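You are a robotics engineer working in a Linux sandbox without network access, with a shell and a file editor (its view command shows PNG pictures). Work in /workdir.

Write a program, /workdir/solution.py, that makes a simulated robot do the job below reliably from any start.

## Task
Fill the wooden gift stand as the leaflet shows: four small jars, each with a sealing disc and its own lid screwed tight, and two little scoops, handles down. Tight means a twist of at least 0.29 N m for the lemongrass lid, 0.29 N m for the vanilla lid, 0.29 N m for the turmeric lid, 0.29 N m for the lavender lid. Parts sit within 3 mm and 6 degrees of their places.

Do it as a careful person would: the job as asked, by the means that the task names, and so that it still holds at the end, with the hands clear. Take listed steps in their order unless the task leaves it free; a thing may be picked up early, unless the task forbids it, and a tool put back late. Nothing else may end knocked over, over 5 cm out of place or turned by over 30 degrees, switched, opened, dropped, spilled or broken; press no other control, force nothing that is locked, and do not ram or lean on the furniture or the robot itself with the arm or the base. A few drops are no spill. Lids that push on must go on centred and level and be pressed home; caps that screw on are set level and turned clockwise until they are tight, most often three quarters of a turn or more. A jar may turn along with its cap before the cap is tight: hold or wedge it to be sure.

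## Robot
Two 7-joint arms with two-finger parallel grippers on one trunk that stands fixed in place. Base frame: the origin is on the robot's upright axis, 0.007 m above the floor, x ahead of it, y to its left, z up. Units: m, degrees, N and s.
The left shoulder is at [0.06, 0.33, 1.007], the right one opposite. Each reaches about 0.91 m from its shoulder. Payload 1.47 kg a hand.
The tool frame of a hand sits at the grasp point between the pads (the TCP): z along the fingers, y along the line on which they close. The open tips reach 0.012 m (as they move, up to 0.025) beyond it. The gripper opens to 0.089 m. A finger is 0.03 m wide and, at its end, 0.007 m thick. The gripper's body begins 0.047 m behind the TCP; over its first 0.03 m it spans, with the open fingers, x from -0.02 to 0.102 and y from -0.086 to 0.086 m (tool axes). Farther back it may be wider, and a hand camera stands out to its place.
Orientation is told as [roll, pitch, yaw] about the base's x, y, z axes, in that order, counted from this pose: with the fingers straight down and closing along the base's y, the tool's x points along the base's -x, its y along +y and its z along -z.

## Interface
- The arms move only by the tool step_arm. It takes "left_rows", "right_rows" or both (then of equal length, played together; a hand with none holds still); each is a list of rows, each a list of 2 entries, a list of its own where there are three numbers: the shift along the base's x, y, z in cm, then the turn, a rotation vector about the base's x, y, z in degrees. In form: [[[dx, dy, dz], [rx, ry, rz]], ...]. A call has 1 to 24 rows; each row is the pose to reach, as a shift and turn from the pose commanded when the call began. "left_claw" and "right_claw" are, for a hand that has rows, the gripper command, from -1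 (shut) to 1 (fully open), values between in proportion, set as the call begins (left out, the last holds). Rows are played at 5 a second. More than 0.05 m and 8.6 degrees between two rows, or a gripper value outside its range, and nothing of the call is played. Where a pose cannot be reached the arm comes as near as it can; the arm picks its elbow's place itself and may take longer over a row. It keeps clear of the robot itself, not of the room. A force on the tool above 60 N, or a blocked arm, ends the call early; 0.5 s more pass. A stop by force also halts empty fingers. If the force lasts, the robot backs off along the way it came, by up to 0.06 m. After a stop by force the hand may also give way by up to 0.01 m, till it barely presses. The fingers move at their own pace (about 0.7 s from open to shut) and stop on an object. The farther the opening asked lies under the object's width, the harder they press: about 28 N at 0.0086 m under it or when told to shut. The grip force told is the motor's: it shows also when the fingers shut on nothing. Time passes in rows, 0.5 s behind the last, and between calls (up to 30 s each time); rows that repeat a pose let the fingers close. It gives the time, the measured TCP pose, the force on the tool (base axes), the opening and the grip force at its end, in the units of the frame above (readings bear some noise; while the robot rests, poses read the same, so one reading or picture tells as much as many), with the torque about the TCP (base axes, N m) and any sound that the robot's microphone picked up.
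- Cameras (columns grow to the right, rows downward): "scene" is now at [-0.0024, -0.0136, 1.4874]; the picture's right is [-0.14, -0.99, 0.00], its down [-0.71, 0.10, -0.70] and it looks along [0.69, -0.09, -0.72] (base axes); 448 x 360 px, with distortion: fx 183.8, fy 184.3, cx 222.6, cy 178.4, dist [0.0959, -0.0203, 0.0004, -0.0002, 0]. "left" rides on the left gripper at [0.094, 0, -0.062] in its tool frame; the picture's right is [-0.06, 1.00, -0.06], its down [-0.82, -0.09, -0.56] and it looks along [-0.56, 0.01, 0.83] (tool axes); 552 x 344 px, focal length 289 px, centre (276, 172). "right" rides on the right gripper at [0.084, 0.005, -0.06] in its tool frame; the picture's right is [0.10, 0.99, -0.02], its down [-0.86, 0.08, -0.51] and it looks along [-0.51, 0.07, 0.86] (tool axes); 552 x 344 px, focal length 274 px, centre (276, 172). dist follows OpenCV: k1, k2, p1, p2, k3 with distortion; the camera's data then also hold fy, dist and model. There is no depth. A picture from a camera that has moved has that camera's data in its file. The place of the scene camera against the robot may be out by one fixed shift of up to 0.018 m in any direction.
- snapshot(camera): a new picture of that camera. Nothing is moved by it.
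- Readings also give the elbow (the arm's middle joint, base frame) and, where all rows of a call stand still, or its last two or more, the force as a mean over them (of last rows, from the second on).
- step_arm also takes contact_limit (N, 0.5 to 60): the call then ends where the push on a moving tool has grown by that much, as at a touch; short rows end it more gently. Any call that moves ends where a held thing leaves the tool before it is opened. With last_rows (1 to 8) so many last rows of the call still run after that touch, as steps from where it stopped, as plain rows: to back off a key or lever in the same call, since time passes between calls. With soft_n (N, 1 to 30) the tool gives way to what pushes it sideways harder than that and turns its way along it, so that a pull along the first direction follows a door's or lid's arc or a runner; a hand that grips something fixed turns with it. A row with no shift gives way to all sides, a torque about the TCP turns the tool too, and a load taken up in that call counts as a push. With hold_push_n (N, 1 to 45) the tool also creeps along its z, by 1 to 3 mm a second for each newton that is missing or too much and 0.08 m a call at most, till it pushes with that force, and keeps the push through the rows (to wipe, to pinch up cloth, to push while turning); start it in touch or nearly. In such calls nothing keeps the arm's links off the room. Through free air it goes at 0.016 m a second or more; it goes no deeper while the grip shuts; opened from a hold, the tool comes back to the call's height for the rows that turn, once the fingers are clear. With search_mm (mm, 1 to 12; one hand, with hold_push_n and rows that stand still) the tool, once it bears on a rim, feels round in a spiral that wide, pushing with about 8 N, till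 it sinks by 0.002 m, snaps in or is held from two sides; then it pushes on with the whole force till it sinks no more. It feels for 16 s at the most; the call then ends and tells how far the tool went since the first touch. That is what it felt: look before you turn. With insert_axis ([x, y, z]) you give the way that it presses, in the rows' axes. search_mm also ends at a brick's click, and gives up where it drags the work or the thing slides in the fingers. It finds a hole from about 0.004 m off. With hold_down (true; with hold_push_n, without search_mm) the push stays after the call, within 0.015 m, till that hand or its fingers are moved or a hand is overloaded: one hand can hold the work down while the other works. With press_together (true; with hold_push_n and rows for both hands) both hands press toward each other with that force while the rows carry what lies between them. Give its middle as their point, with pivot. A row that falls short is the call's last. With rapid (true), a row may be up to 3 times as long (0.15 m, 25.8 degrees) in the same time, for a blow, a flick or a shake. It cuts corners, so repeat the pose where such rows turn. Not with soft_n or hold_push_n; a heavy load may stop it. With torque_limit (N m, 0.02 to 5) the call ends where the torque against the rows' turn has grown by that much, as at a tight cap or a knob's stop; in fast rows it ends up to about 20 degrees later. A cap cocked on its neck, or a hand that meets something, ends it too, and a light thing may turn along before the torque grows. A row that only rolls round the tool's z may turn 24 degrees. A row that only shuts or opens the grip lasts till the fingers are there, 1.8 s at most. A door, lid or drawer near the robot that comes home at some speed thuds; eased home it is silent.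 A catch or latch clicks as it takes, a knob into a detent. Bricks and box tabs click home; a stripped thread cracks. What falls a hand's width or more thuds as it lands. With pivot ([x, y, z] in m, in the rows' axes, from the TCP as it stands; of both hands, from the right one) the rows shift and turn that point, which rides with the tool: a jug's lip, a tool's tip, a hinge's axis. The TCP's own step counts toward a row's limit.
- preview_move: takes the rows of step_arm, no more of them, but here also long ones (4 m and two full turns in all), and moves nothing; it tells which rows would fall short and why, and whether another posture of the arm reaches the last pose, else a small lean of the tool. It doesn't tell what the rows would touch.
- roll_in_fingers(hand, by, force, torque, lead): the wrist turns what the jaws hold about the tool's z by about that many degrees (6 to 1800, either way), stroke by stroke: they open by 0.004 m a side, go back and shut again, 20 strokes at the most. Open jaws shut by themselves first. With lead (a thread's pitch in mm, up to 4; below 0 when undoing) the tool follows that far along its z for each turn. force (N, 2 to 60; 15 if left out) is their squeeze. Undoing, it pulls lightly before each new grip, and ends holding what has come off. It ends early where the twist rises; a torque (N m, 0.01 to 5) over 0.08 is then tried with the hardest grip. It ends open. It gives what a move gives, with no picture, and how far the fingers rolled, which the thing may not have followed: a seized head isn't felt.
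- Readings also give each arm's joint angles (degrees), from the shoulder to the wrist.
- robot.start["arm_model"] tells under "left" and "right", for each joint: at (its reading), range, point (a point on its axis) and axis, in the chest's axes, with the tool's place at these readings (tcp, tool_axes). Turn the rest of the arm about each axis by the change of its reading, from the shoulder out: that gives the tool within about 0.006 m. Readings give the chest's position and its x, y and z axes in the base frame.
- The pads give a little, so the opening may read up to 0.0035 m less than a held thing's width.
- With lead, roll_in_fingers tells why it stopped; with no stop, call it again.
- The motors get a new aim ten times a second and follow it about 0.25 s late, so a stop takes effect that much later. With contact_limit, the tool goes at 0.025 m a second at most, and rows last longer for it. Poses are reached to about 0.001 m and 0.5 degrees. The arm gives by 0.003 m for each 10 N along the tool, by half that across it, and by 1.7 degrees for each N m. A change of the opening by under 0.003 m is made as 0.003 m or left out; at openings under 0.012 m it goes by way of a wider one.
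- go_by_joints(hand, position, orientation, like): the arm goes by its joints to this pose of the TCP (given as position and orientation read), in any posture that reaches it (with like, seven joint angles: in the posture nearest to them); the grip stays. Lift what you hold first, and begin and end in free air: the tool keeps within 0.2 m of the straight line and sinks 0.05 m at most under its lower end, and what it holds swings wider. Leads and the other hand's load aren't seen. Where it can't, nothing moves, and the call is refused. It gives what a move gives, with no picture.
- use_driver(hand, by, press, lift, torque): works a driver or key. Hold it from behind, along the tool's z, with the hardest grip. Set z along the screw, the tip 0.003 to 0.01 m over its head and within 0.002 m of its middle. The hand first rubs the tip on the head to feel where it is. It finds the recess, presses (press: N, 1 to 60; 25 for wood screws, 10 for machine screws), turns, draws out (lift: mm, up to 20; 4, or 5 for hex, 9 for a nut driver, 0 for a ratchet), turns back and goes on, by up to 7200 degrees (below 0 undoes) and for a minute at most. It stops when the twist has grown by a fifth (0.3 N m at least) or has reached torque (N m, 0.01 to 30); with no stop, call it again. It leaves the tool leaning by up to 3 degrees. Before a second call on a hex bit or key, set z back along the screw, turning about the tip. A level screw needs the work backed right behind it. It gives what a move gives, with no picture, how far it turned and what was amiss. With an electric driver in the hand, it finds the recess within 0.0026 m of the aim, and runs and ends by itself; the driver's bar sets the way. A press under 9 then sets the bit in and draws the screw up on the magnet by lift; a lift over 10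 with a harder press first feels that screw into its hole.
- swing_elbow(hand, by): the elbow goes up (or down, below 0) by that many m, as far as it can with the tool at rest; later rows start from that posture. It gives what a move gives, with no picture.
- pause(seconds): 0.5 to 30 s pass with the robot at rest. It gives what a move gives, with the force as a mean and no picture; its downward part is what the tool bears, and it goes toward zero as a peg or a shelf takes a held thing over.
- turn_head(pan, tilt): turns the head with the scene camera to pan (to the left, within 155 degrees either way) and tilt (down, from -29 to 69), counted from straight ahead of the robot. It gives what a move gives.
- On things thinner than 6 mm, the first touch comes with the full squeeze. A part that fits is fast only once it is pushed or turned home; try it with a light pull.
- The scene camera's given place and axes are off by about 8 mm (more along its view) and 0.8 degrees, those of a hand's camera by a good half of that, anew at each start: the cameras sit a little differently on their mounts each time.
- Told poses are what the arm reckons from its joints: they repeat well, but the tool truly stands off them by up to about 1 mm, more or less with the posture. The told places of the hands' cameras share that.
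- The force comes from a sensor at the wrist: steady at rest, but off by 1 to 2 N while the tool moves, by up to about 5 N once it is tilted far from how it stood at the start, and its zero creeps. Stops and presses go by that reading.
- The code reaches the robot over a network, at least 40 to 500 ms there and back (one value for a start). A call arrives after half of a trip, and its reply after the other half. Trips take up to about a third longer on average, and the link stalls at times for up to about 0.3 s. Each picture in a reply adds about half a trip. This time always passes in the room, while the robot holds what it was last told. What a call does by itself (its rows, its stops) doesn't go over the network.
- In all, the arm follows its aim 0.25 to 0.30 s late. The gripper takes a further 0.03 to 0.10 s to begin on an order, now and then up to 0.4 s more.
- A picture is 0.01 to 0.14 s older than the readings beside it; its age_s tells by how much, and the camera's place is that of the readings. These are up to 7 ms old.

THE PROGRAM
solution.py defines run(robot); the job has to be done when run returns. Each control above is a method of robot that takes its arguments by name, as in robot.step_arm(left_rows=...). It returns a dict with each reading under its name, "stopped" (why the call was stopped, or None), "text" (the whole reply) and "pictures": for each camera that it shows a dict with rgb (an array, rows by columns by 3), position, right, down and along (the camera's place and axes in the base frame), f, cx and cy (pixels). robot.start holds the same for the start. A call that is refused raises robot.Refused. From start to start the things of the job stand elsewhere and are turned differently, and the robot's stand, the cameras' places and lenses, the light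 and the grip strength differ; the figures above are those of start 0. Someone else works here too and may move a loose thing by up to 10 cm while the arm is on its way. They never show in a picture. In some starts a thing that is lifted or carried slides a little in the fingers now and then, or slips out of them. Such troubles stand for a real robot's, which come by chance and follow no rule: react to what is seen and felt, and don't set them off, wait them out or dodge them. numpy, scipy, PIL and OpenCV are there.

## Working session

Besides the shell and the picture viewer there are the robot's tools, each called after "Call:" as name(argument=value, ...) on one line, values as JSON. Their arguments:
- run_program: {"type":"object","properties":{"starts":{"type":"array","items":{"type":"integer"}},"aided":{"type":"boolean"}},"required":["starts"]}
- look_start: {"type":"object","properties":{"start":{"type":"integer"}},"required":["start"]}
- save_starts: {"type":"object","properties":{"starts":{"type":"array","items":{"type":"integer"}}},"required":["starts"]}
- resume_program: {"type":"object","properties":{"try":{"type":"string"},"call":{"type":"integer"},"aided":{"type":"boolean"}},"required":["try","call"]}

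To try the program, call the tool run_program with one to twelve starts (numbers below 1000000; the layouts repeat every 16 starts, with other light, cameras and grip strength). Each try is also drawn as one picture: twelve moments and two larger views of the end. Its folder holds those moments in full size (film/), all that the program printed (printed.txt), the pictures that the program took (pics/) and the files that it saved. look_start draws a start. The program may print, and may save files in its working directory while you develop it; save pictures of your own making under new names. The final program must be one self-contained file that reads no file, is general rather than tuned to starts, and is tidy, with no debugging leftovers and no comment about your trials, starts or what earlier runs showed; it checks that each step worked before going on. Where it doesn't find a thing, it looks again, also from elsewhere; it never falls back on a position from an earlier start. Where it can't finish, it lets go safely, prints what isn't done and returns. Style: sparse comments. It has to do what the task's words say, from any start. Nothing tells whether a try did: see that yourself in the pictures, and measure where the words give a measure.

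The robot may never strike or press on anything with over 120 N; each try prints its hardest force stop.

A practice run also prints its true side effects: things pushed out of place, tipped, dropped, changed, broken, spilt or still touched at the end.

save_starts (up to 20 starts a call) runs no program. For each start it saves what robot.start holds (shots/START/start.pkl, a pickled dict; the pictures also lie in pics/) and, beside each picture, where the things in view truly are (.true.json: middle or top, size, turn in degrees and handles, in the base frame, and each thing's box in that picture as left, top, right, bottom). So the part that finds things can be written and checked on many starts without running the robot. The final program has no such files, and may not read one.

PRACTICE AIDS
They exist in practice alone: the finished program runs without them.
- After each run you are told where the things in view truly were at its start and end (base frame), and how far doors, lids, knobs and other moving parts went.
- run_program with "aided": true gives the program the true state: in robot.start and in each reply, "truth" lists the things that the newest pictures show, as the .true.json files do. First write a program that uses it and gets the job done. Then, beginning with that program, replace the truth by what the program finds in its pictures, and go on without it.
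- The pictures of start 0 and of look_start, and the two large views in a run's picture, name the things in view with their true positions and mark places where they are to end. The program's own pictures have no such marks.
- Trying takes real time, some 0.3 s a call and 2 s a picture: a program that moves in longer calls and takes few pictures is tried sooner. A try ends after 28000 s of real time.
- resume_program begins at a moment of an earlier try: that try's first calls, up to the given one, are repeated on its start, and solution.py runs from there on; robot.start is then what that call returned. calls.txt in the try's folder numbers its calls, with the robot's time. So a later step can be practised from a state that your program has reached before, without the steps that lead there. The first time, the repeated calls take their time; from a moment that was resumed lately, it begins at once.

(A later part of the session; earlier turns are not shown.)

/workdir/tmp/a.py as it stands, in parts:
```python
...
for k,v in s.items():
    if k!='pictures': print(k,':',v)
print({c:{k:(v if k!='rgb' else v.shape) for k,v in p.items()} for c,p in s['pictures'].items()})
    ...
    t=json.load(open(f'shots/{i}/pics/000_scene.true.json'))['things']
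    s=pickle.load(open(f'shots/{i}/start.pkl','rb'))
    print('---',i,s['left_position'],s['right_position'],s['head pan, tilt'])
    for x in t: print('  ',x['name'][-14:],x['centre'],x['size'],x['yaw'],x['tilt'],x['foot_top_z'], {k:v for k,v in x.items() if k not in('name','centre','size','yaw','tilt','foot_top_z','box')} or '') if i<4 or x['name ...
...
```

View /workdir/tmp/scenes.png

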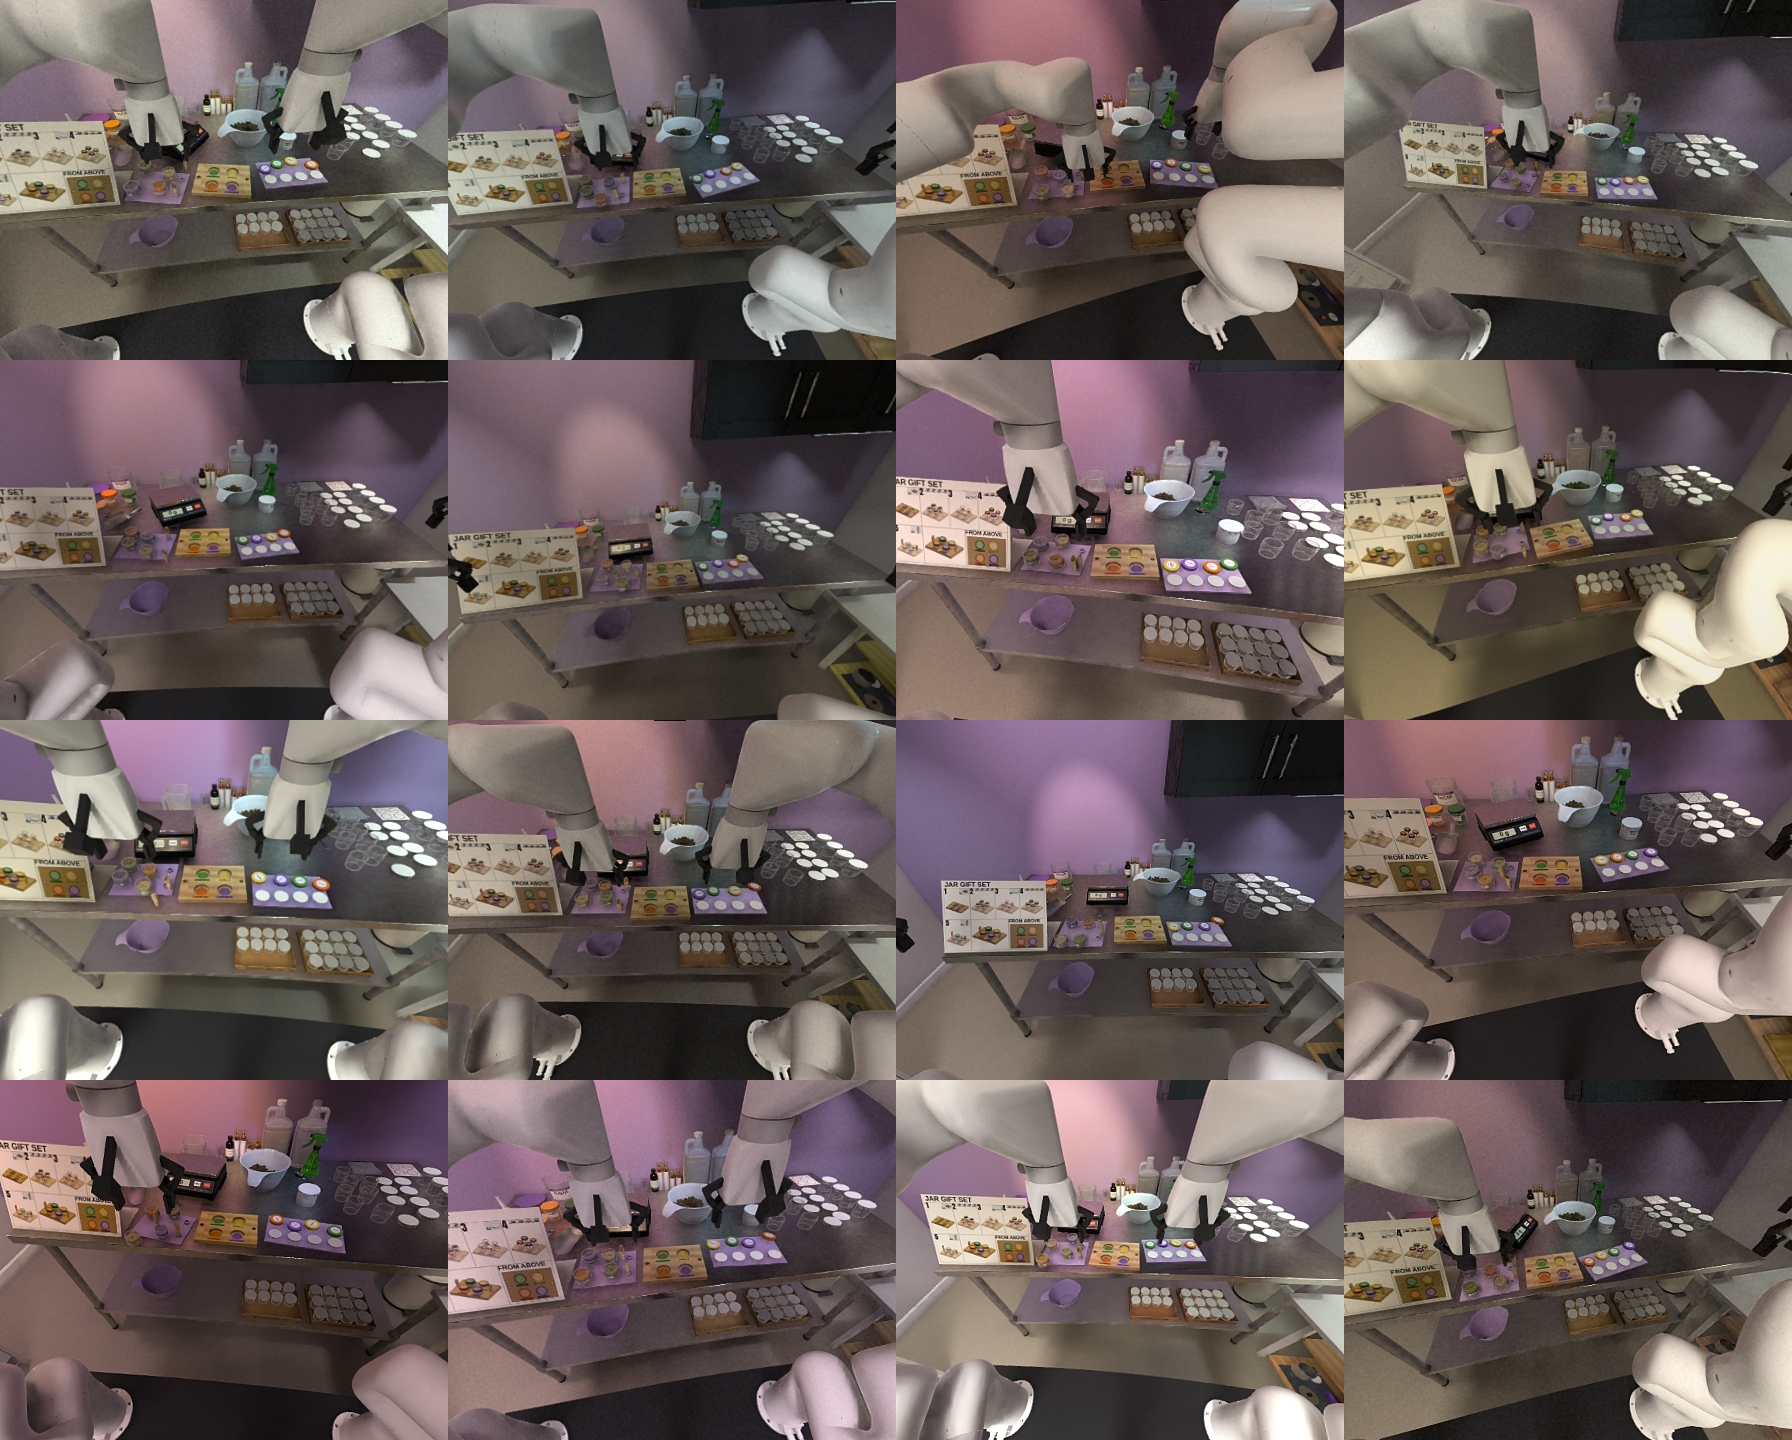

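View /workdir/tmp/s0.png

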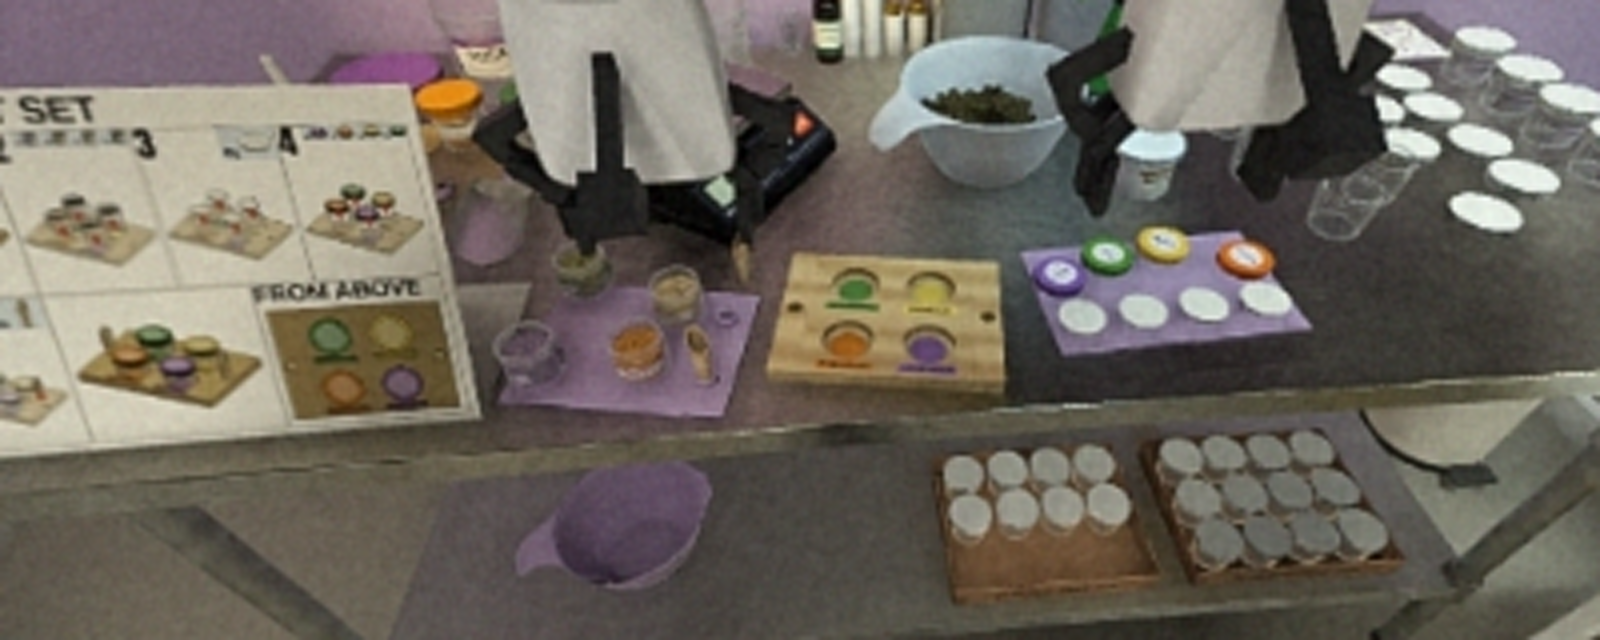

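View /workdir/tmp/l0.png

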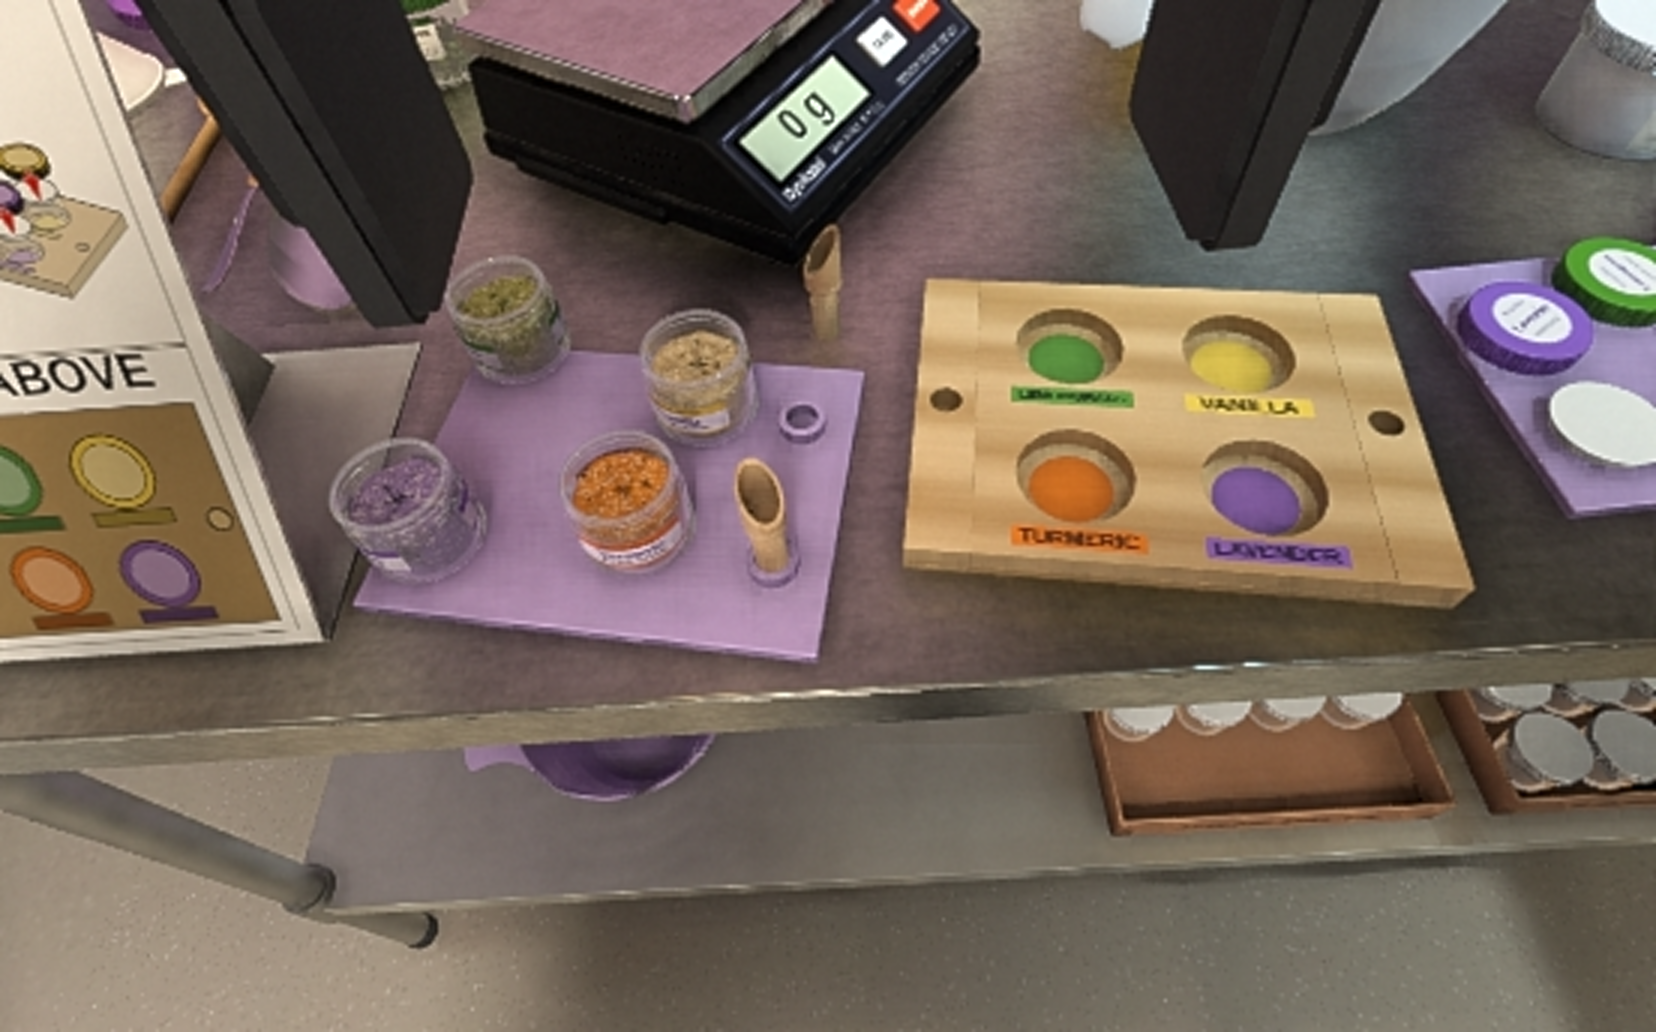

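```bash
cd /workdir; cat > tmp/b.py <<'E'
import pickle,json,numpy as np,cv2
import matplotlib
E
python3 tmp/b.py; cat > tmp/b.py <<'E'
import pickle,json,numpy as np,cv2
tiles=[]
for i in range(16):
    T={}
    for c in ('scene','left','right'):
        for x in json.load(open(f'shots/{i}/pics/000_{c}.true.json'))['things']:
            T[(x['name'],tuple(x['centre']))]=x
    s=pickle.load(open(f'shots/{i}/start.pkl','rb'))
    im=np.full((290,780,3),255,np.uint8)
    def P(x,y): return (int((0.62-y)*600),int((0.87-x)*600))
    col={'lemongrass':(0,160,0),'vanilla':(0,200,220),'turmeric':(0,100,255),'lavender':(200,50,150)}
    for x in T.values():
        c=x['centre'];n=x['name']
        if x['size'][0]>0.1:
            a=np.radians(x['yaw']);R=np.array([[np.cos(a),-np.sin(a)],[np.sin(a),np.cos(a)]])
            pts=[P(*(np.array(c[:2])+R@np.array([u*x['size'][0]/2,v*x['size'][1]/2]))) for u,v in((1,1),(1,-1),(-1,-1),(-1,1))]
            cv2.polylines(im,[np.array(pts)],True,(100,100,100))
        else:
            k=[v for kk,v in col.items() if kk in n] or [(0,0,0)]
            cv2.circle(im,P(*c[:2]),int(x['size'][0]*300),k[0],-1 if 'lid' in n else 1)
    for yy in (-.5,0,.5): cv2.line(im,P(.39,yy),P(.41,yy),(0,0,0))
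    for xx in (.5,.6,.7,.8): cv2.line(im,P(xx,.62),P(xx,.6),(0,0,0))
    cv2.putText(im,str(i),(20,20),0,0.7,(0,0,255));im[0]=0;im[:,0]=0
    tiles.append(im)
    print(i,len(T),{(x['name'][-5:],tuple(x['size'])) for x in T.values()}-{('stand',(.24,.18,.018))} if i<1 else len({tuple(x['size']) for x in T.values()}),[x['tilt'] for x in T.values() if x['tilt']], s['left_joint angles'],s['right_joint angles'],s['left_orientation'],s['right_orientation'])
    for h in('left','right'):
        p=s['pictures'][h];print('    ',h,np.round(p['position']-s[h+'_position'],3),p['along'],p['f'],p['rgb'].shape,p.get('dist'))
cv2.imwrite('tmp/lay.png',np.vstack([np.hstack(tiles[r*2:r*2+2]) for r in range(8)]))
E
python3 tmp/b.py
```

```text
0 16 {('a jar', (0.054, 0.054, 0.046)), ('s jar', (0.054, 0.054, 0.046)), ('r lid', (0.057, 0.057, 0.013)), ('s lid', (0.057, 0.057, 0.013)), ('r jar', (0.054, 0.054, 0.046)), ('c lid', (0.057, 0.057, 0.013)), ('a lid', (0.057, 0.057, 0.013)), ('board', (0.22, 0.17, 0.016)), ('scoop', (0.019, 0.019, 0.07)), (' disc', (0.05, 0.05, 0.009)), ('c jar', (0.054, 0.054, 0.046))} [] [36.9, -10.0, 0.1, 91.2, 0.0, 98.8, -142.9] [68.4, -31.1, -25.3, 96.7, -13.7, 111.3, -138.7] [0.0, 0.0, 0.0] [0.0, 0.0, 0.0]
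     left [-0.093  0.001  0.063] [ 0.561   0.0116 -0.8277] 289.4 (344, 552, 3) None
     right [-0.084  0.005  0.058] [ 0.5054  0.0682 -0.8602] 274.4 (344, 552, 3) None
1 16 6 [] [42.3, -11.6, -5.1, 93.1, -1.1, 98.4, -142.8] [-37.9, -13.5, -9.1, 102.1, -2.1, 91.2, 133.2] [0.0, 0.0, 0.0] [0.0, 0.0, 0.0]
     left [-0.086  0.004  0.063] [ 0.4443  0.0107 -0.8959] 277.4 (344, 552, 3) None
     right [-0.087 -0.003  0.065] [ 0.5447  0.0131 -0.8385] 274.1 (344, 552, 3) None
2 16 6 [] [43.0, 3.6, 5.1, 88.4, -0.3, 88.0, -131.9] [-75.1, -26.2, 44.0, 97.8, 18.2, 101.1, 149.4] [0.0, 0.0, 0.0] [0.0, 0.0, 0.0]
     left [-0.093  0.005  0.065] [ 0.5787  0.0503 -0.8141] 287.8 (344, 552, 3) None
     right [-0.092  0.005  0.065] [ 0.519  -0.0392 -0.8539] 269.5 (344, 552, 3) None
3 15 5 [] [31.7, -12.8, 0.9, 86.1, 0.2, 106.8, -147.4] [-38.1, -11.9, -2.8, 96.5, -0.6, 95.5, 139.1] [0.0, 0.0, 0.0] [0.0, 0.0, 0.0]
     left [-0.085  0.003  0.062] [ 0.485   0.0111 -0.8744] 287.0 (344, 552, 3) None
     right [-0.093 -0.002  0.064] [ 0.5743 -0.045  -0.8174] 236.7 (344, 552, 3) None
4 16 6 [] [-52.8, -12.6, 4.1, 98.7, 0.9, 93.9, 131.2] [-31.8, 11.6, -7.5, 71.5, 1.5, 97.1, 141.1] [0.0, 0.0, -0.1] [0.0, 0.0, 0.0]
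     left [-0.09  -0.002  0.066] [ 0.57   -0.0504 -0.8201] 249.4 (344, 552, 3) None
     right [-0.084  0.004  0.06 ] [ 0.5262  0.0525 -0.8487] 265.1 (344, 552, 3) None
5 16 6 [] [-44.1, -13.2, 8.5, 100.9, 1.9, 92.0, 144.3] [-20.4, -14.5, -26.0, 99.7, -6.3, 93.3, 133.9] [0.1, -0.1, 0.0] [0.1, 0.0, 0.0]
     left [-0.09  -0.002  0.063] [ 5.402e-01 -7.000e-04 -8.415e-01] 294.8 (344, 552, 3) None
     right [-0.095  0.     0.062] [ 0.5358 -0.0395 -0.8434] 296.5 (344, 552, 3) None
6 16 6 [] [51.7, -18.4, -16.3, 86.2, -5.5, 111.5, -145.7] [-17.0, 14.1, -25.9, 66.6, 6.2, 100.6, 138.9] [0.0, 0.0, 0.1] [0.0, 0.0, 0.0]
     left [-0.089 -0.003  0.063] [ 0.45    0.062  -0.8909] 240.7 (344, 552, 3) None
     right [-0.091  0.     0.065] [ 0.4541 -0.0187 -0.8908] 245.0 (344, 552, 3) None
7 15 5 [] [46.0, -0.3, 6.3, 71.5, 0.0, 108.7, -127.7] [-48.1, -9.8, -11.5, 88.5, -2.0, 101.1, 120.2] [0.0, 0.0, 0.0] [0.0, 0.0, 0.0]
     left [-0.091 -0.002  0.065] [ 0.54   -0.0403 -0.8407] 248.8 (344, 552, 3) None
     right [-0.095 -0.     0.063] [ 0.4581  0.0685 -0.8862] 267.4 (344, 552, 3) None
8 16 6 [] [59.6, -33.0, -21.0, 104.6, -11.7, 106.3, -141.6] [51.2, -13.3, -12.9, 94.2, -3.0, 98.8, -141.8] [0.0, 0.1, 0.0] [0.0, 0.0, 0.0]
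     left [-0.085 -0.002  0.063] [ 0.4567  0.0432 -0.8886] 273.9 (344, 552, 3) None
     right [-0.091 -0.005  0.062] [ 0.4929 -0.0467 -0.8688] 244.7 (344, 552, 3) None
9 16 6 [10] [63.1, -28.3, -23.5, 108.1, -10.9, 98.0, -139.3] [62.0, -24.0, -22.4, 104.1, -8.9, 98.1, -139.8] [-0.1, 0.0, 0.0] [0.1, 0.0, -0.1]
     left [-0.092 -0.004  0.064] [ 0.4508  0.0087 -0.8926] 259.3 (344, 552, 3) None
     right [-0.088 -0.002  0.063] [ 0.5418 -0.0546 -0.8387] 299.0 (344, 552, 3) None
10 16 6 [9] [-60.7, -13.1, 24.3, 95.6, 5.2, 96.3, 143.7] [-32.8, -12.4, -18.2, 95.6, -3.9, 96.2, 129.0] [0.2, 0.0, 0.1] [0.0, 0.0, 0.1]
     left [-0.088 -0.004  0.065] [ 0.484  -0.0059 -0.8751] 258.4 (344, 552, 3) None
     right [-0.088  0.001  0.06 ] [ 0.568   0.0266 -0.8225] 282.7 (344, 552, 3) None
11 16 6 [] [-52.0, -12.9, 15.8, 97.9, 3.5, 94.5, 143.7] [-41.9, -13.4, -9.3, 101.4, -2.1, 91.7, 129.0] [0.0, 0.0, 0.0] [0.0, 0.0, 0.0]
     left [-0.092  0.001  0.063] [ 0.5361  0.007  -0.8441] 264.6 (344, 552, 3) None
     right [-0.083 -0.005  0.059] [ 0.5782  0.0459 -0.8146] 274.0 (344, 552, 3) None
12 15 5 [] [53.9, -24.0, -17.8, 92.6, -7.6, 110.2, -145.1] [-48.9, -9.8, 7.2, 88.9, 1.2, 100.8, 138.5] [0.0, 0.0, 0.0] [0.0, 0.0, 0.0]
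     left [-0.087 -0.001  0.066] [ 0.5759 -0.0278 -0.8171] 299.0 (344, 552, 3) None
     right [-0.085 -0.003  0.063] [ 0.5772 -0.018  -0.8165] 281.8 (344, 552, 3) None
13 16 6 [13] [34.4, -9.6, 2.9, 92.6, 0.5, 97.0, -142.7] [73.6, -29.2, -28.3, 93.7, -14.5, 111.8, -137.1] [0.0, 0.0, 0.0] [0.0, 0.0, 0.1]
     left [-0.084 -0.002  0.061] [ 0.466   0.0612 -0.8827] 262.6 (344, 552, 3) None
     right [-0.085 -0.003  0.062] [ 0.5513 -0.0294 -0.8339] 275.2 (344, 552, 3) None
14 16 6 [] [65.9, -21.8, -24.9, 94.8, -9.4, 104.9, -139.9] [64.2, -18.8, -24.0, 91.9, -7.8, 105.2, -140.6] [0.0, -0.1, 0.0] [0.0, 0.0, 0.0]
     left [-0.091 -0.003  0.061] [ 0.4601  0.0389 -0.887 ] 241.5 (344, 552, 3) None
     right [-0.091 -0.004  0.061] [ 0.5499 -0.0067 -0.8353] 275.5 (344, 552, 3) None
15 16 6 [] [44.6, -13.1, -7.1, 96.6, -1.7, 96.3, -142.6] [-40.7, -11.1, -13.2, 92.5, -2.6, 98.3, 125.9] [0.1, -0.1, -0.1] [0.0, 0.0, 0.1]
     left [-0.089 -0.002  0.061] [ 0.5544 -0.0081 -0.8322] 246.7 (344, 552, 3) None
     right [-0.088  0.005  0.062] [ 0.5169 -0.0314 -0.8554] 297.1 (344, 552, 3) NoneTraceback (most recent call last):
  File "/workdir/tmp/b.py", line 2, in <module>
    import matplotlib
ModuleNotFoundError: No module named 'matplotlib'
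```

View /workdir/tmp/lay.png

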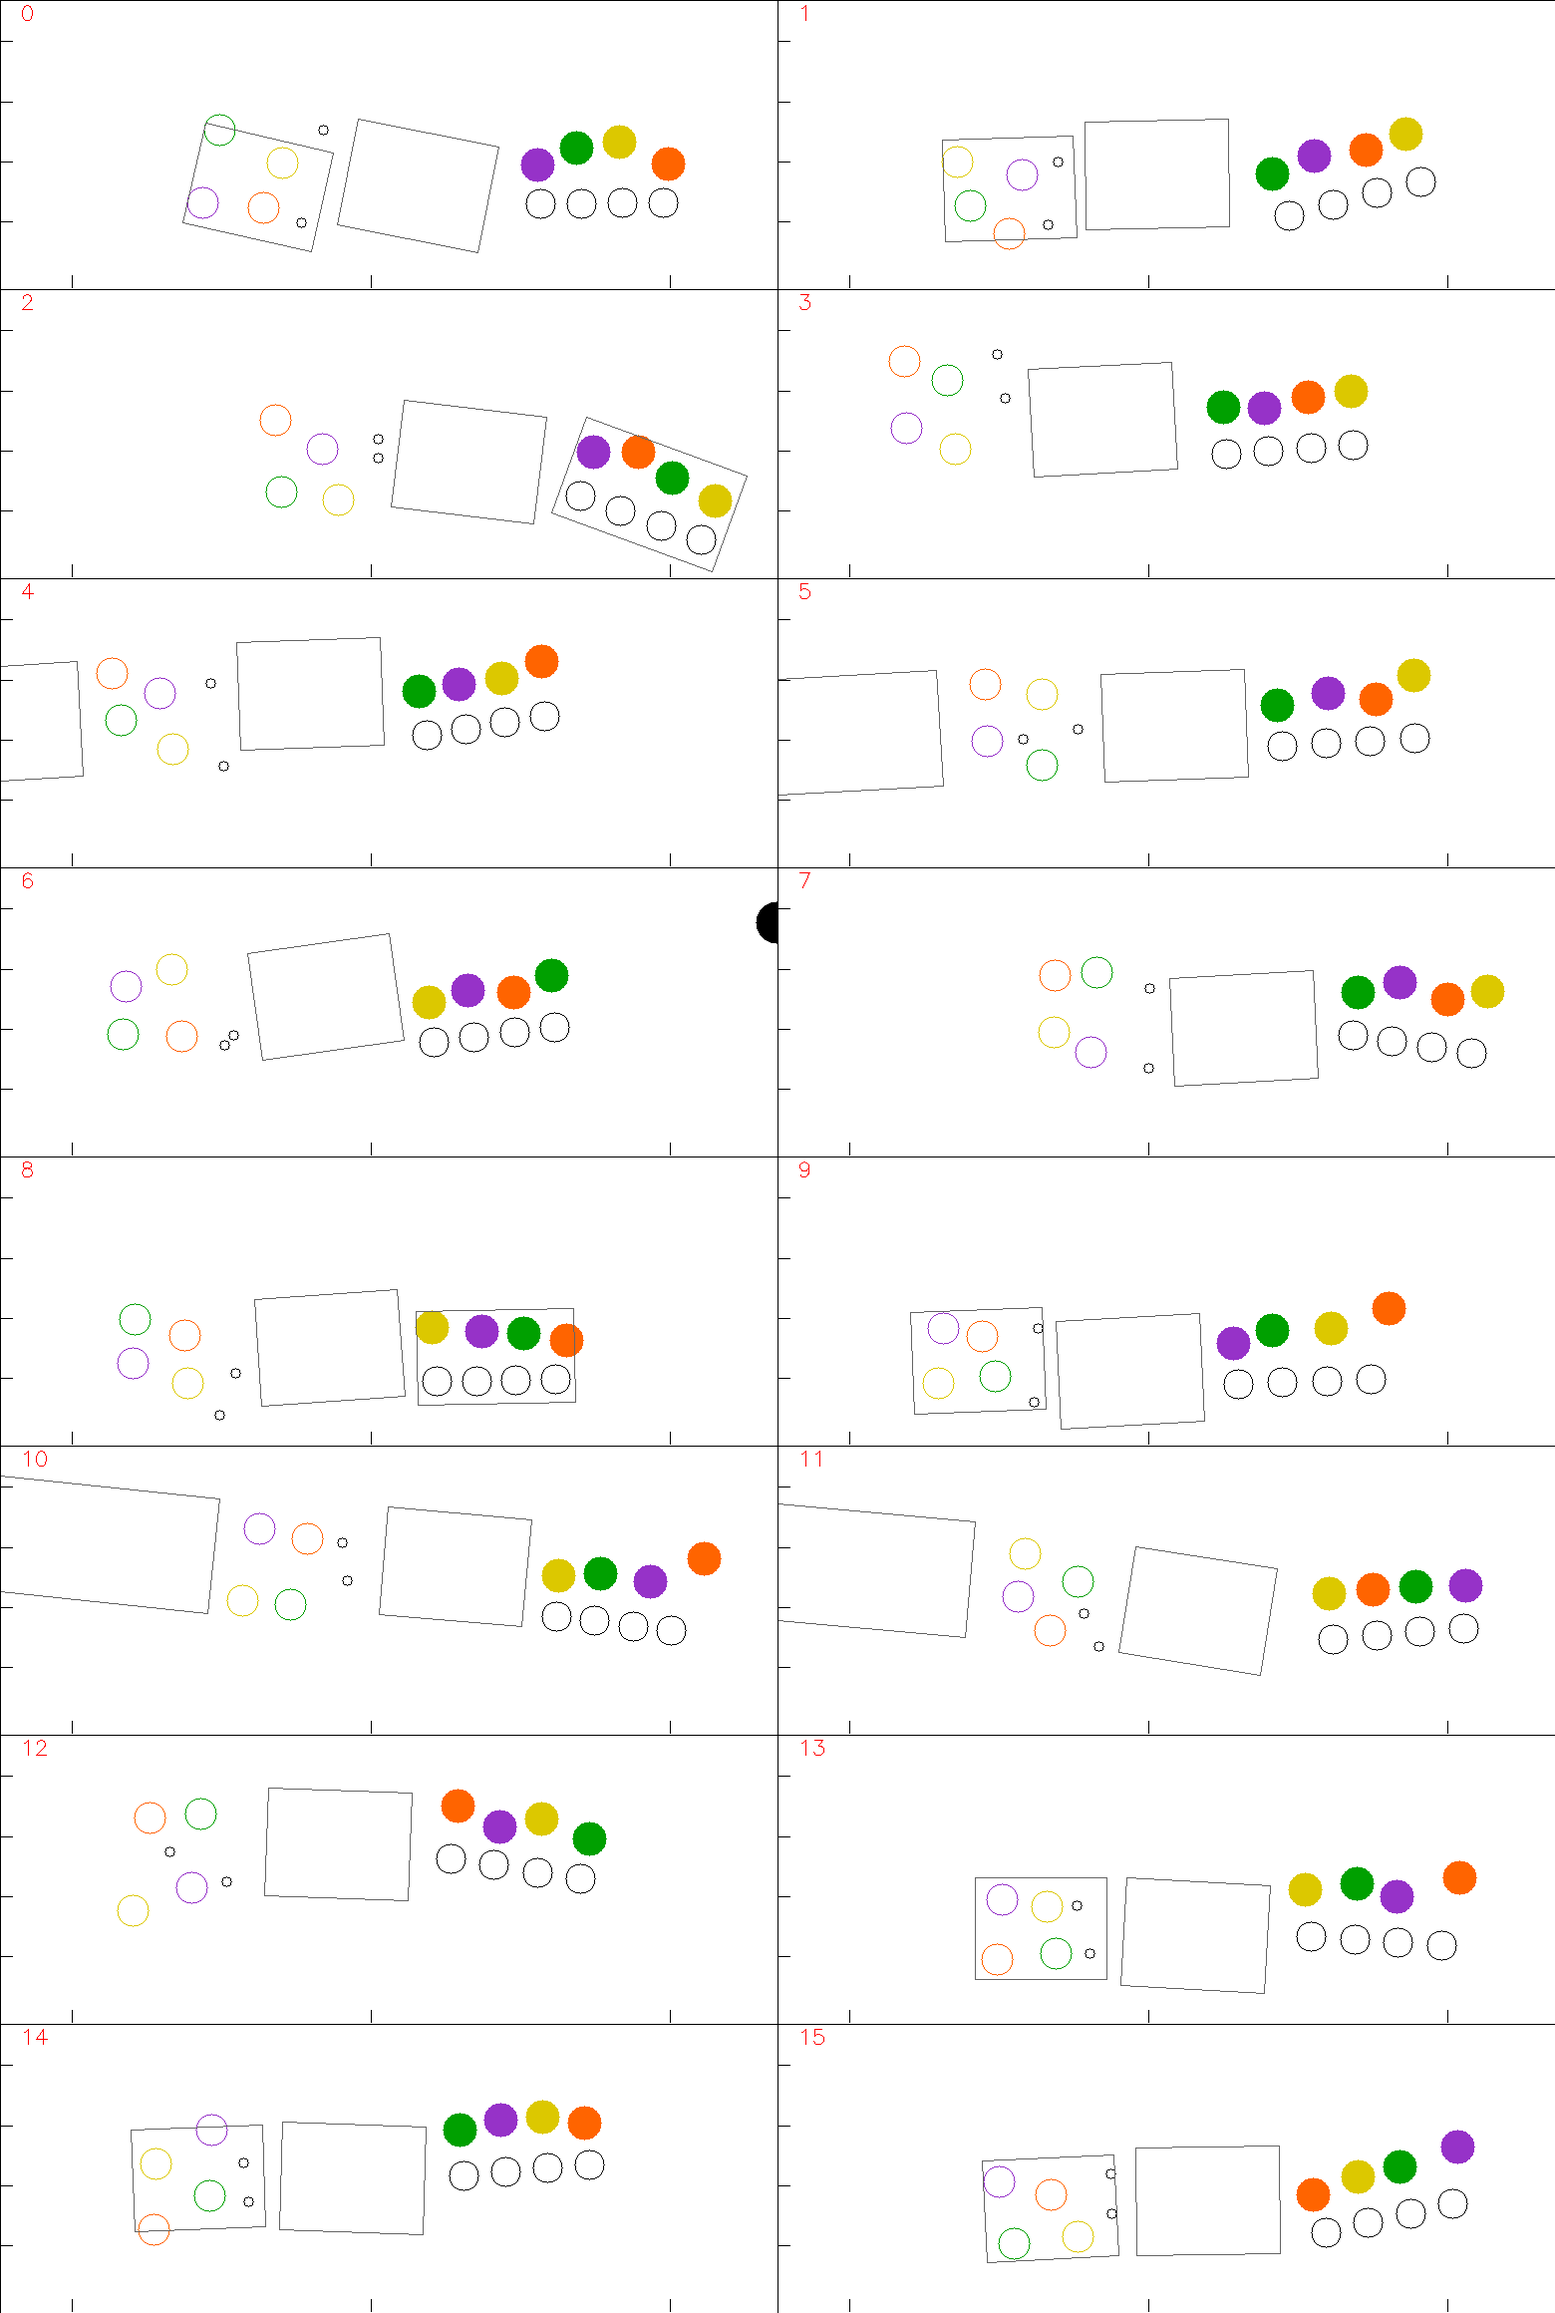

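```bash
cd /workdir; mkdir -p dev; cat > dev/base0.py <<'E'
import numpy as np, pickle, time, cv2
from scipy.spatial.transform import Rotation as Rot
R0=np.diag([-1.,1.,-1.])
def rpy(r,p,y): return Rot.from_euler('xyz',[r,p,y],degrees=True).as_matrix()@R0
class Bot:
    def __init__(s,robot):
        s.r=robot; s.last=dict(robot.start); s.n=0
        s.cmd={h:s.pose(h) for h in('left','right')}
        s.truth=robot.start.get('truth')
    def pose(s,h): return np.array(s.last[h+'_position']),rpy(*s.last[h+'_orientation'])
    def take(s,o):
        s.last.update(o)
        if o.get('truth'): s.truth=o['truth']
        return o
    def rows(s,h,p,R,step=0.04,ang=8):
        p0,Ra=s.cmd[h]; d=np.array(p)-p0; rv=Rot.from_matrix(R@Ra.T).as_rotvec(degrees=True)
        n=max(1,int(np.ceil(max(np.linalg.norm(d)/step,np.linalg.norm(rv)/ang))))
        return d,rv,n
    def move(s,h,p=None,R=None,claw=None,step=0.04,ang=8,hold=0,**kw):
        if p is None:p=s.cmd[h][0]
        if R is None:R=s.cmd[h][1]
        while True:
            d,rv,n=s.rows(h,p,R,step,ang); m=min(n,24-hold)
            rows=[[list(map(float,d*100*k/n)),list(map(float,rv*k/n))] for k in range(1,m+1)]
            rows+= [rows[-1]]*hold
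            a={h+'_rows':rows}
            if claw is not None:a[h+'_claw']=float(claw)
            o=s.take(s.r.step_arm(**a,**kw))
            if o['stopped']:
                print('STOP',o['stopped']); s.cmd[h]=s.pose(h); return o
            s.cmd[h]=(s.cmd[h][0]+d*m/n,Rot.from_rotvec(rv*m/n,degrees=True).as_matrix()@s.cmd[h][1])
            if m==n: return o
    def show(s,h,t=''):
        l=s.last;print(t,h,'t',l['clock'],'cmd',np.round(s.cmd[h][0],4),'p',l[h+'_position'],l[h+'_orientation'],'F',l[h+'_contact_force'],'T',l[h+'_wrist_torque'],'w',l[h+'_grip_width'],l[h+'_gripper_force'],'q',l[h+'_joint angles'])
    def snap(s,c,name):
        o=s.take(s.r.snapshot(camera=c)); pickle.dump(dict(s.last),open(f'{name}.pkl','wb')); return o
    def thing(s,n): 
        t=s.truth['things'] if isinstance(s.truth,dict) else s.truth
        return [x for x in t if n in x['name']]
E
cat dev/base0.py > solution.py; cat >> solution.py <<'E'
def run(robot):
    b=Bot(robot)
    print(type(b.truth), [x for x in dir(robot) if not x.startswith('_')])
    st=np.array(b.thing('gift stand')[0]['centre'])
    disc=np.array(b.thing('disc')[1]['centre'])
    sc=np.array(b.thing('scoop')[0]['centre'])
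    t=time.time()
    o=b.move('left',[0.4,0.3,1.2],rpy(0,0,30)); print(o['text'],o.keys(),o['pictures'].keys(),time.time()-t)
    b.move('left',[0.40,0.5,1.17],rpy(0,-15,32)); b.show('left')
    o=b.snap('left','leaf1'); print(o['text'],o.keys())
    o=b.take(robot.go_by_joints(hand='left',position=[0.40,0.5,1.17],orientation=[0,-20,-10])); b.cmd['left']=b.pose('left'); b.show('left'); print(o['text'])
    b.snap('left','leaf2')
    b.move('left',[0.42,0.7,1.15],rpy(0,-20,-10)); b.show('left')
    b.snap('left','leaf3')
    b.move('left',[0.42,0.7,1.05],rpy(0,-20,-10)); b.show('left')
    b.snap('left','leaf4')
    b.move('right',st+[0.0,0,0.14],rpy(0,20,0)); b.show('right')
    b.snap('right','stand1')
    b.move('right',st+[0.0,0,0.10],rpy(0,0,-30)); b.show('right')
    b.snap('right','stand2')
    b.move('right',disc+[0.0,0,0.10],rpy(0,0,-30)); b.show('right')
    b.snap('right','disc1')
    b.move('right',disc+[-0.04,0,0.04],rpy(0,-30,-20)); b.show('right')
    b.snap('right','disc2')
    print(robot.preview_move(right_rows=[[[0,0,10],[0,0,60]],[[60,0,10],[0,0,0]]]))
    b.move('right',disc+[-0.04,0,0.14],rpy(0,-30,-20)); b.show('right')
    b.move('right',sc+[-0.06,0,0.10],rpy(0,-30,10)); b.show('right')
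    b.move('right',sc+[-0.05,0,0.02],rpy(0,-40,10)); b.show('right')
    b.snap('right','scoop')
E
```

```text
(no output)
```

Call:
run_program(starts=[0], aided=true)

```text
start 0: the program ran to its end; ended at 28 s after 22 calls; force stops 0; side effects: none; picture: runs/002_start0/film.png
truly, at the start (base frame, m): gift stand middle [0.559, -0.079, 0.902], turned -101.0 degrees; small lemongrass jar middle [0.653, 0.252, 0.924], turned 29.0 degrees; sealing disc middle [0.529, -0.284, 0.905], turned -179.0 degrees; small vanilla jar middle [0.597, 0.147, 0.924], turned -115.0 degrees; sealing disc middle [0.529, -0.352, 0.905], turned -179.0 degrees; small turmeric jar middle [0.522, 0.179, 0.924], turned -84.0 degrees; sealing disc middle [0.53, -0.42, 0.905], turned -179.0 degrees; small lavender jar middle [0.53, 0.281, 0.924], turned 40.0 degrees; sealing disc middle [0.531, -0.489, 0.905], turned -179.0 degrees; little wooden scoop middle [0.497, 0.116, 0.936], turned -65.0 degrees; little wooden scoop middle [0.653, 0.08, 0.928], turned -167.0 degrees; lemongrass lid middle [0.622, -0.344, 0.907], turned 14.0 degrees; vanilla lid middle [0.633, -0.416, 0.907], turned 44.0 degrees; turmeric lid middle [0.596, -0.497, 0.907], turned 14.0 degrees; lavender lid middle [0.595, -0.279, 0.907], turned -58.0 degrees; jar board middle [0.556, 0.188, 0.901], turned -103.0 degrees
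truly, at the end (base frame, m): gift stand middle [0.559, -0.079, 0.902], turned -101.0 degrees; small lemongrass jar middle [0.653, 0.252, 0.924], turned 29.0 degrees; small vanilla jar middle [0.597, 0.147, 0.924], turned -115.0 degrees; small turmeric jar middle [0.522, 0.179, 0.924], turned -84.0 degrees; small lavender jar middle [0.53, 0.281, 0.924], turned 40.0 degrees; little wooden scoop middle [0.497, 0.116, 0.936], turned -65.0 degrees; little wooden scoop middle [0.653, 0.08, 0.928], turned -167.0 degrees; jar board middle [0.556, 0.188, 0.901], turned -103.0 degrees; jar leaflet middle [0.583, 0.53, 1.025], turned -92.0 degrees; tare key middle [0.841, 0.028, 0.957], slid to -0.0 (shut 0.0, open 0.002); scale middle [0.866, 0.125, 0.943], turned -36.0 degrees; power key middle [0.878, 0.001, 0.957], slid to -0.0 (shut 0.0, open 0.002); flour scoop middle [0.814, 0.372, 0.912], turned 1.0 degrees
truly, parts that move: tare key slides from 0 (shut) to 2 (open) mm: -0 at the start, -0 to -0 on the way, -0 at the end; power key slides from 0 (shut) to 2 (open) mm: -0 at the start, -0 to -0 on the way, -0 at the end
p_z': [0.9, 0.91]}, {'name': 'small vanilla jar', 'centre': [0.597, 0.147, 0.924], 'size': [0.054, 0.054, 0.046], 'yaw': -115.0, 'tilt': 0, 'foot_top_z': [0.901, 0.947]}, {'name': 'sealing disc', 'centre': [0.529, -0.352, 0.905], 'size': [0.05, 0.05, 0.009], 'yaw': -179.0, 'tilt': 0, 'foot_top_z': [0.9, 0.91]}, {'name': 'small turmeric jar', 'centre': [0.522, 0.179, 0.924], 'size': [0.054, 0.054, 0.046], 'yaw': -84.0, 'tilt': 0, 'foot_top_z': [0.901, 0.947]}, {'name': 'sealing disc', 'centre': [0.53, -0.42, 0.905], 'size': [0.05, 0.05, 0.009], 'yaw': -179.0, 'tilt': 0, 'foot_top_z': [0.9, 0.91]}, {'name': 'small lavender jar', 'centre': [0.53, 0.281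, 0.924], 'size': [0.054, 0.054, 0.046], 'yaw': 40.0, 'tilt': 0, 'foot_top_z': [0.901, 0.947]}, {'name': 'sealing disc', 'centre': [0.531, -0.489, 0.905], 'size': [0.05, 0.05, 0.009], 'yaw': -179.0, 'tilt': 0, 'foot_top_z': [0.9, 0.91]}, {'name': 'little wooden scoop', 'centre': [0.497, 0.116, 0.936], 'size': [0.019, 0.019, 0.07], 'yaw': -65.0, 'tilt': 0, 'foot_top_z': [0.901, 0.971]}, {'name': 'little wooden scoop', 'centre': [0.653, 0.08, 0.928], 'size': [0.019, 0.019, 0.07], 'yaw': -167.0, 'tilt': 0, 'foot_top_z': [0.893, 0.963]}, {'name': 'lemongrass lid', 'centre': [0.622, -0.344, 0.907], 'size': [0.057, 0.057, 0.013], 'yaw': 14.0, 'tilt': 0, 'foot_top_z': [0.9, 0.913]}, {'name': 'vanilla lid', 'centre': [0.633, -0.416, 0.907], 'size': [0.057, 0.057, 0.013], 'yaw': 44.0, 'tilt': 0, 'foot_top_z': [0.9, 0.913]}, {'name': 'turmeric lid', 'centre': [0.596, -0.497, 0.907], 'size': [0.057, 0.057, 0.013], 'yaw': 14.0, 'tilt': 0, 'foot_top_z': [0.9, 0.913]}, {'name': 'lavender lid', 'centre': [0.595, -0.279, 0.907], 'size': [0.057, 0.057, 0.013], 'yaw': -58.0, 'tilt': 0, 'foot_top_z': [0.9, 0.913]}, {'name': 'lid board', 'centre': [0.571, -0.386, 0.897], 'size': [0.273, 0.165, 0.008], 'yaw': -89.0, 'tilt': 0, 'foot_top_z': [0.893, 0.9]}], 'pictures': {}}
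 right t 24.0 cmd [ 0.489 -0.352  1.045] p [0.4884, -0.3518, 1.0455] [0.2, -29.9, -20.0] F [-0.1, 0.3, 0.4] T [-0.03, 0.0, -0.02] w 0.0887 0.0 q [48.5, -39.1, -38.6, 139.3, -48.8, 54.5, -125.5]
 right t 27.1 cmd [0.437 0.116 1.036] p [0.4367, 0.1163, 1.0358] [-0.2, -29.8, 9.9] F [-0.3, 0.4, 0.8] T [-0.07, -0.01, -0.04] w 0.0887 0.1 q [71.6, 5.7, -16.0, 107.5, -26.5, 48.8, -119.4]
 right t 28.3 cmd [0.447 0.116 0.956] p [0.4464, 0.1164, 0.9555] [0.1, -40.0, 10.0] F [-0.4, 0.1, 0.2] T [-0.05, -0.05, -0.04] w 0.0887 0.1 q [72.4, 9.7, -18.3, 118.6, -50.1, 32.0, -96.2]
```

```bash
cd /workdir/runs/002_start0; ls . pics film; cat calls.txt | cut -c1-200 | head -8; cut -c1-700 printed.txt | grep -v -E '^(left|right|chest|head)' 
```

```text
.:
calls.txt
disc1.pkl
disc2.pkl
film
film.png
leaf1.pkl
leaf2.pkl
leaf3.pkl
leaf4.pkl
pics
printed.txt
scoop.pkl
solution.py
stand1.pkl
stand2.pkl

film:
00_0s.png
01_0s.png
02_10s.png
03_10s.png
04_17s.png
05_17s.png
06_23s.png
07_23s.png
08_28s.png
09_28s.png
10_28s.png
11_28s.png

pics:
000_left.json
000_left.png
000_right.json
000_right.png
000_scene.json
000_scene.png
003_left.json
003_left.png
006_left.json
006_left.png
008_left.json
008_left.png
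010_left.json
010_left.png
013_right.json
013_right.png
015_right.json
015_right.png
017_right.json
017_right.png
020_right.json
020_right.png
026_right.json
026_right.png
1 1.8 s step_arm
2 3.8 s step_arm
3 3.9 s snapshot
4 9.8 s go_by_joints
5 9.9 s snapshot
6 12.6 s step_arm
7 12.7 s snapshot
8 14.0 s step_arm
<class 'list'> ['Refused', 'start']
clock: 1.8
 left t 3.8 cmd [0.4  0.5  1.17] p [0.3994, 0.5004, 1.1697] [-0.1, -14.9, 32.0] F [-0.2, -0.3, 0.2] T [0.04, -0.02, 0.01] w 0.0887 0.2 q [17.0, -34.1, -27.6, 114.0, -21.1, 83.0, -156.2]
taken dict_keys(['stopped', 'text', 'taken', 'truth', 'pictures'])
 left t 9.8 cmd [0.4    0.5002 1.1696] p [0.4, 0.5002, 1.1696] [-0.3, -20.1, -9.9] F [-0.5, -0.6, -0.2] T [0.09, -0.07, 0.05] w 0.0887 0.0 q [-106.1, -45.6, 38.6, 112.1, 47.6, 100.4, 105.1]
clock: 9.8
 left t 12.6 cmd [0.42 0.7  1.15] p [0.4199, 0.6995, 1.1505] [0.2, -20.1, -10.1] F [-0.4, -0.3, 0.2] T [0.04, -0.05, 0.03] w 0.0887 0.0 q [-132.7, 1.2, 80.0, 90.9, 16.8, 79.8, 115.4]
 left t 14.0 cmd [0.42 0.7  1.05] p [0.4205, 0.6987, 1.0497] [0.1, -20.1, -10.1] F [-0.7, -0.3, 0.0] T [0.05, -0.09, 0.04] w 0.0887 0.0 q [-130.8, -3.8, 76.1, 108.0, 23.9, 65.7, 106.9]
 right t 17.0 cmd [ 0.559 -0.079  1.042] p [0.5588, -0.0792, 1.0427] [-0.1, 19.8, -0.1] F [-0.5, 0.3, 0.5] T [-0.05, -0.06, 0.02] w 0.0887 0.0 q [40.5, 43.2, -38.9, 46.8, 30.4, 115.6, -165.6]
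 right t 18.9 cmd [ 0.559 -0.079  1.002] p [0.5584, -0.0792, 1.0017] [0.0, 0.0, -30.1] F [-0.4, 0.2, 0.1] T [-0.04, -0.03, 0.01] w 0.0887 0.1 q [72.3, 25.8, -57.5, 89.9, 22.2, 76.6, -137.8]
 right t 21.0 cmd [ 0.529 -0.352  1.005] p [0.528, -0.3527, 1.0042] [0.1, 0.1, -29.9] F [-0.5, 0.5, 0.3] T [-0.07, -0.08, 0.0] w 0.0887 0.1 q [73.2, -5.4, -73.7, 112.4, -5.4, 69.3, -148.6]
 right t 22.6 cmd [ 0.489 -0.352  0.945] p [0.489, -0.3512, 0.9451] [0.3, -30.0, -20.1] F [-0.3, 0.0, -0.3] T [-0.02, -0.07, 0.0] w 0.0887 0.0 q [45.9, -29.8, -46.0, 149.4, -58.6, 35.5, -116.9]
{'stopped': None, 'text': 'right hand would fall short: row 2 (row 2: the arm is stretched; short by 0.229 m and 23.0 degrees; no clear posture reaches the last pose from here)', 'right hand would fall short': 'row 2 (row 2: the arm is stretched; short by 0.229 m and 23.0 degrees; no clear posture reaches the last pose from here)', 'truth': [{'name': 'gift stand', 'centre': [0.559, -0.079, 0.902], 'size': [0.24, 0.18, 0.018], 'yaw': -101.0, 'tilt': 0, 'foot_top_z': [0.893, 0.911]}, {'name': 'small lemongrass jar', 'centre': [0.653, 0.252, 0.924], 'size': [0.054, 0.054, 0.046], 'yaw': 29.0, 'tilt': 0, 'foot_top_z': [0.901, 0.947]}, {'name': 'sealing disc', 'centre': [0.529, -0.284, 0.905], 's
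 right t 24.0 cmd [ 0.489 -0.352  1.045] p [0.4884, -0.3518, 1.0455] [0.2, -29.9, -20.0] F [-0.1, 0.3, 0.4] T [-0.03, 0.0, -0.02] w 0.0887 0.0 q [48.5, -39.1, -38.6, 139.3, -48.8, 54.5, -125.5]
 right t 27.1 cmd [0.437 0.116 1.036] p [0.4367, 0.1163, 1.0358] [-0.2, -29.8, 9.9] F [-0.3, 0.4, 0.8] T [-0.07, -0.01, -0.04] w 0.0887 0.1 q [71.6, 5.7, -16.0, 107.5, -26.5, 48.8, -119.4]
 right t 28.3 cmd [0.447 0.116 0.956] p [0.4464, 0.1164, 0.9555] [0.1, -40.0, 10.0] F [-0.4, 0.1, 0.2] T [-0.05, -0.05, -0.04] w 0.0887 0.1 q [72.4, 9.7, -18.3, 118.6, -50.1, 32.0, -96.2]
```

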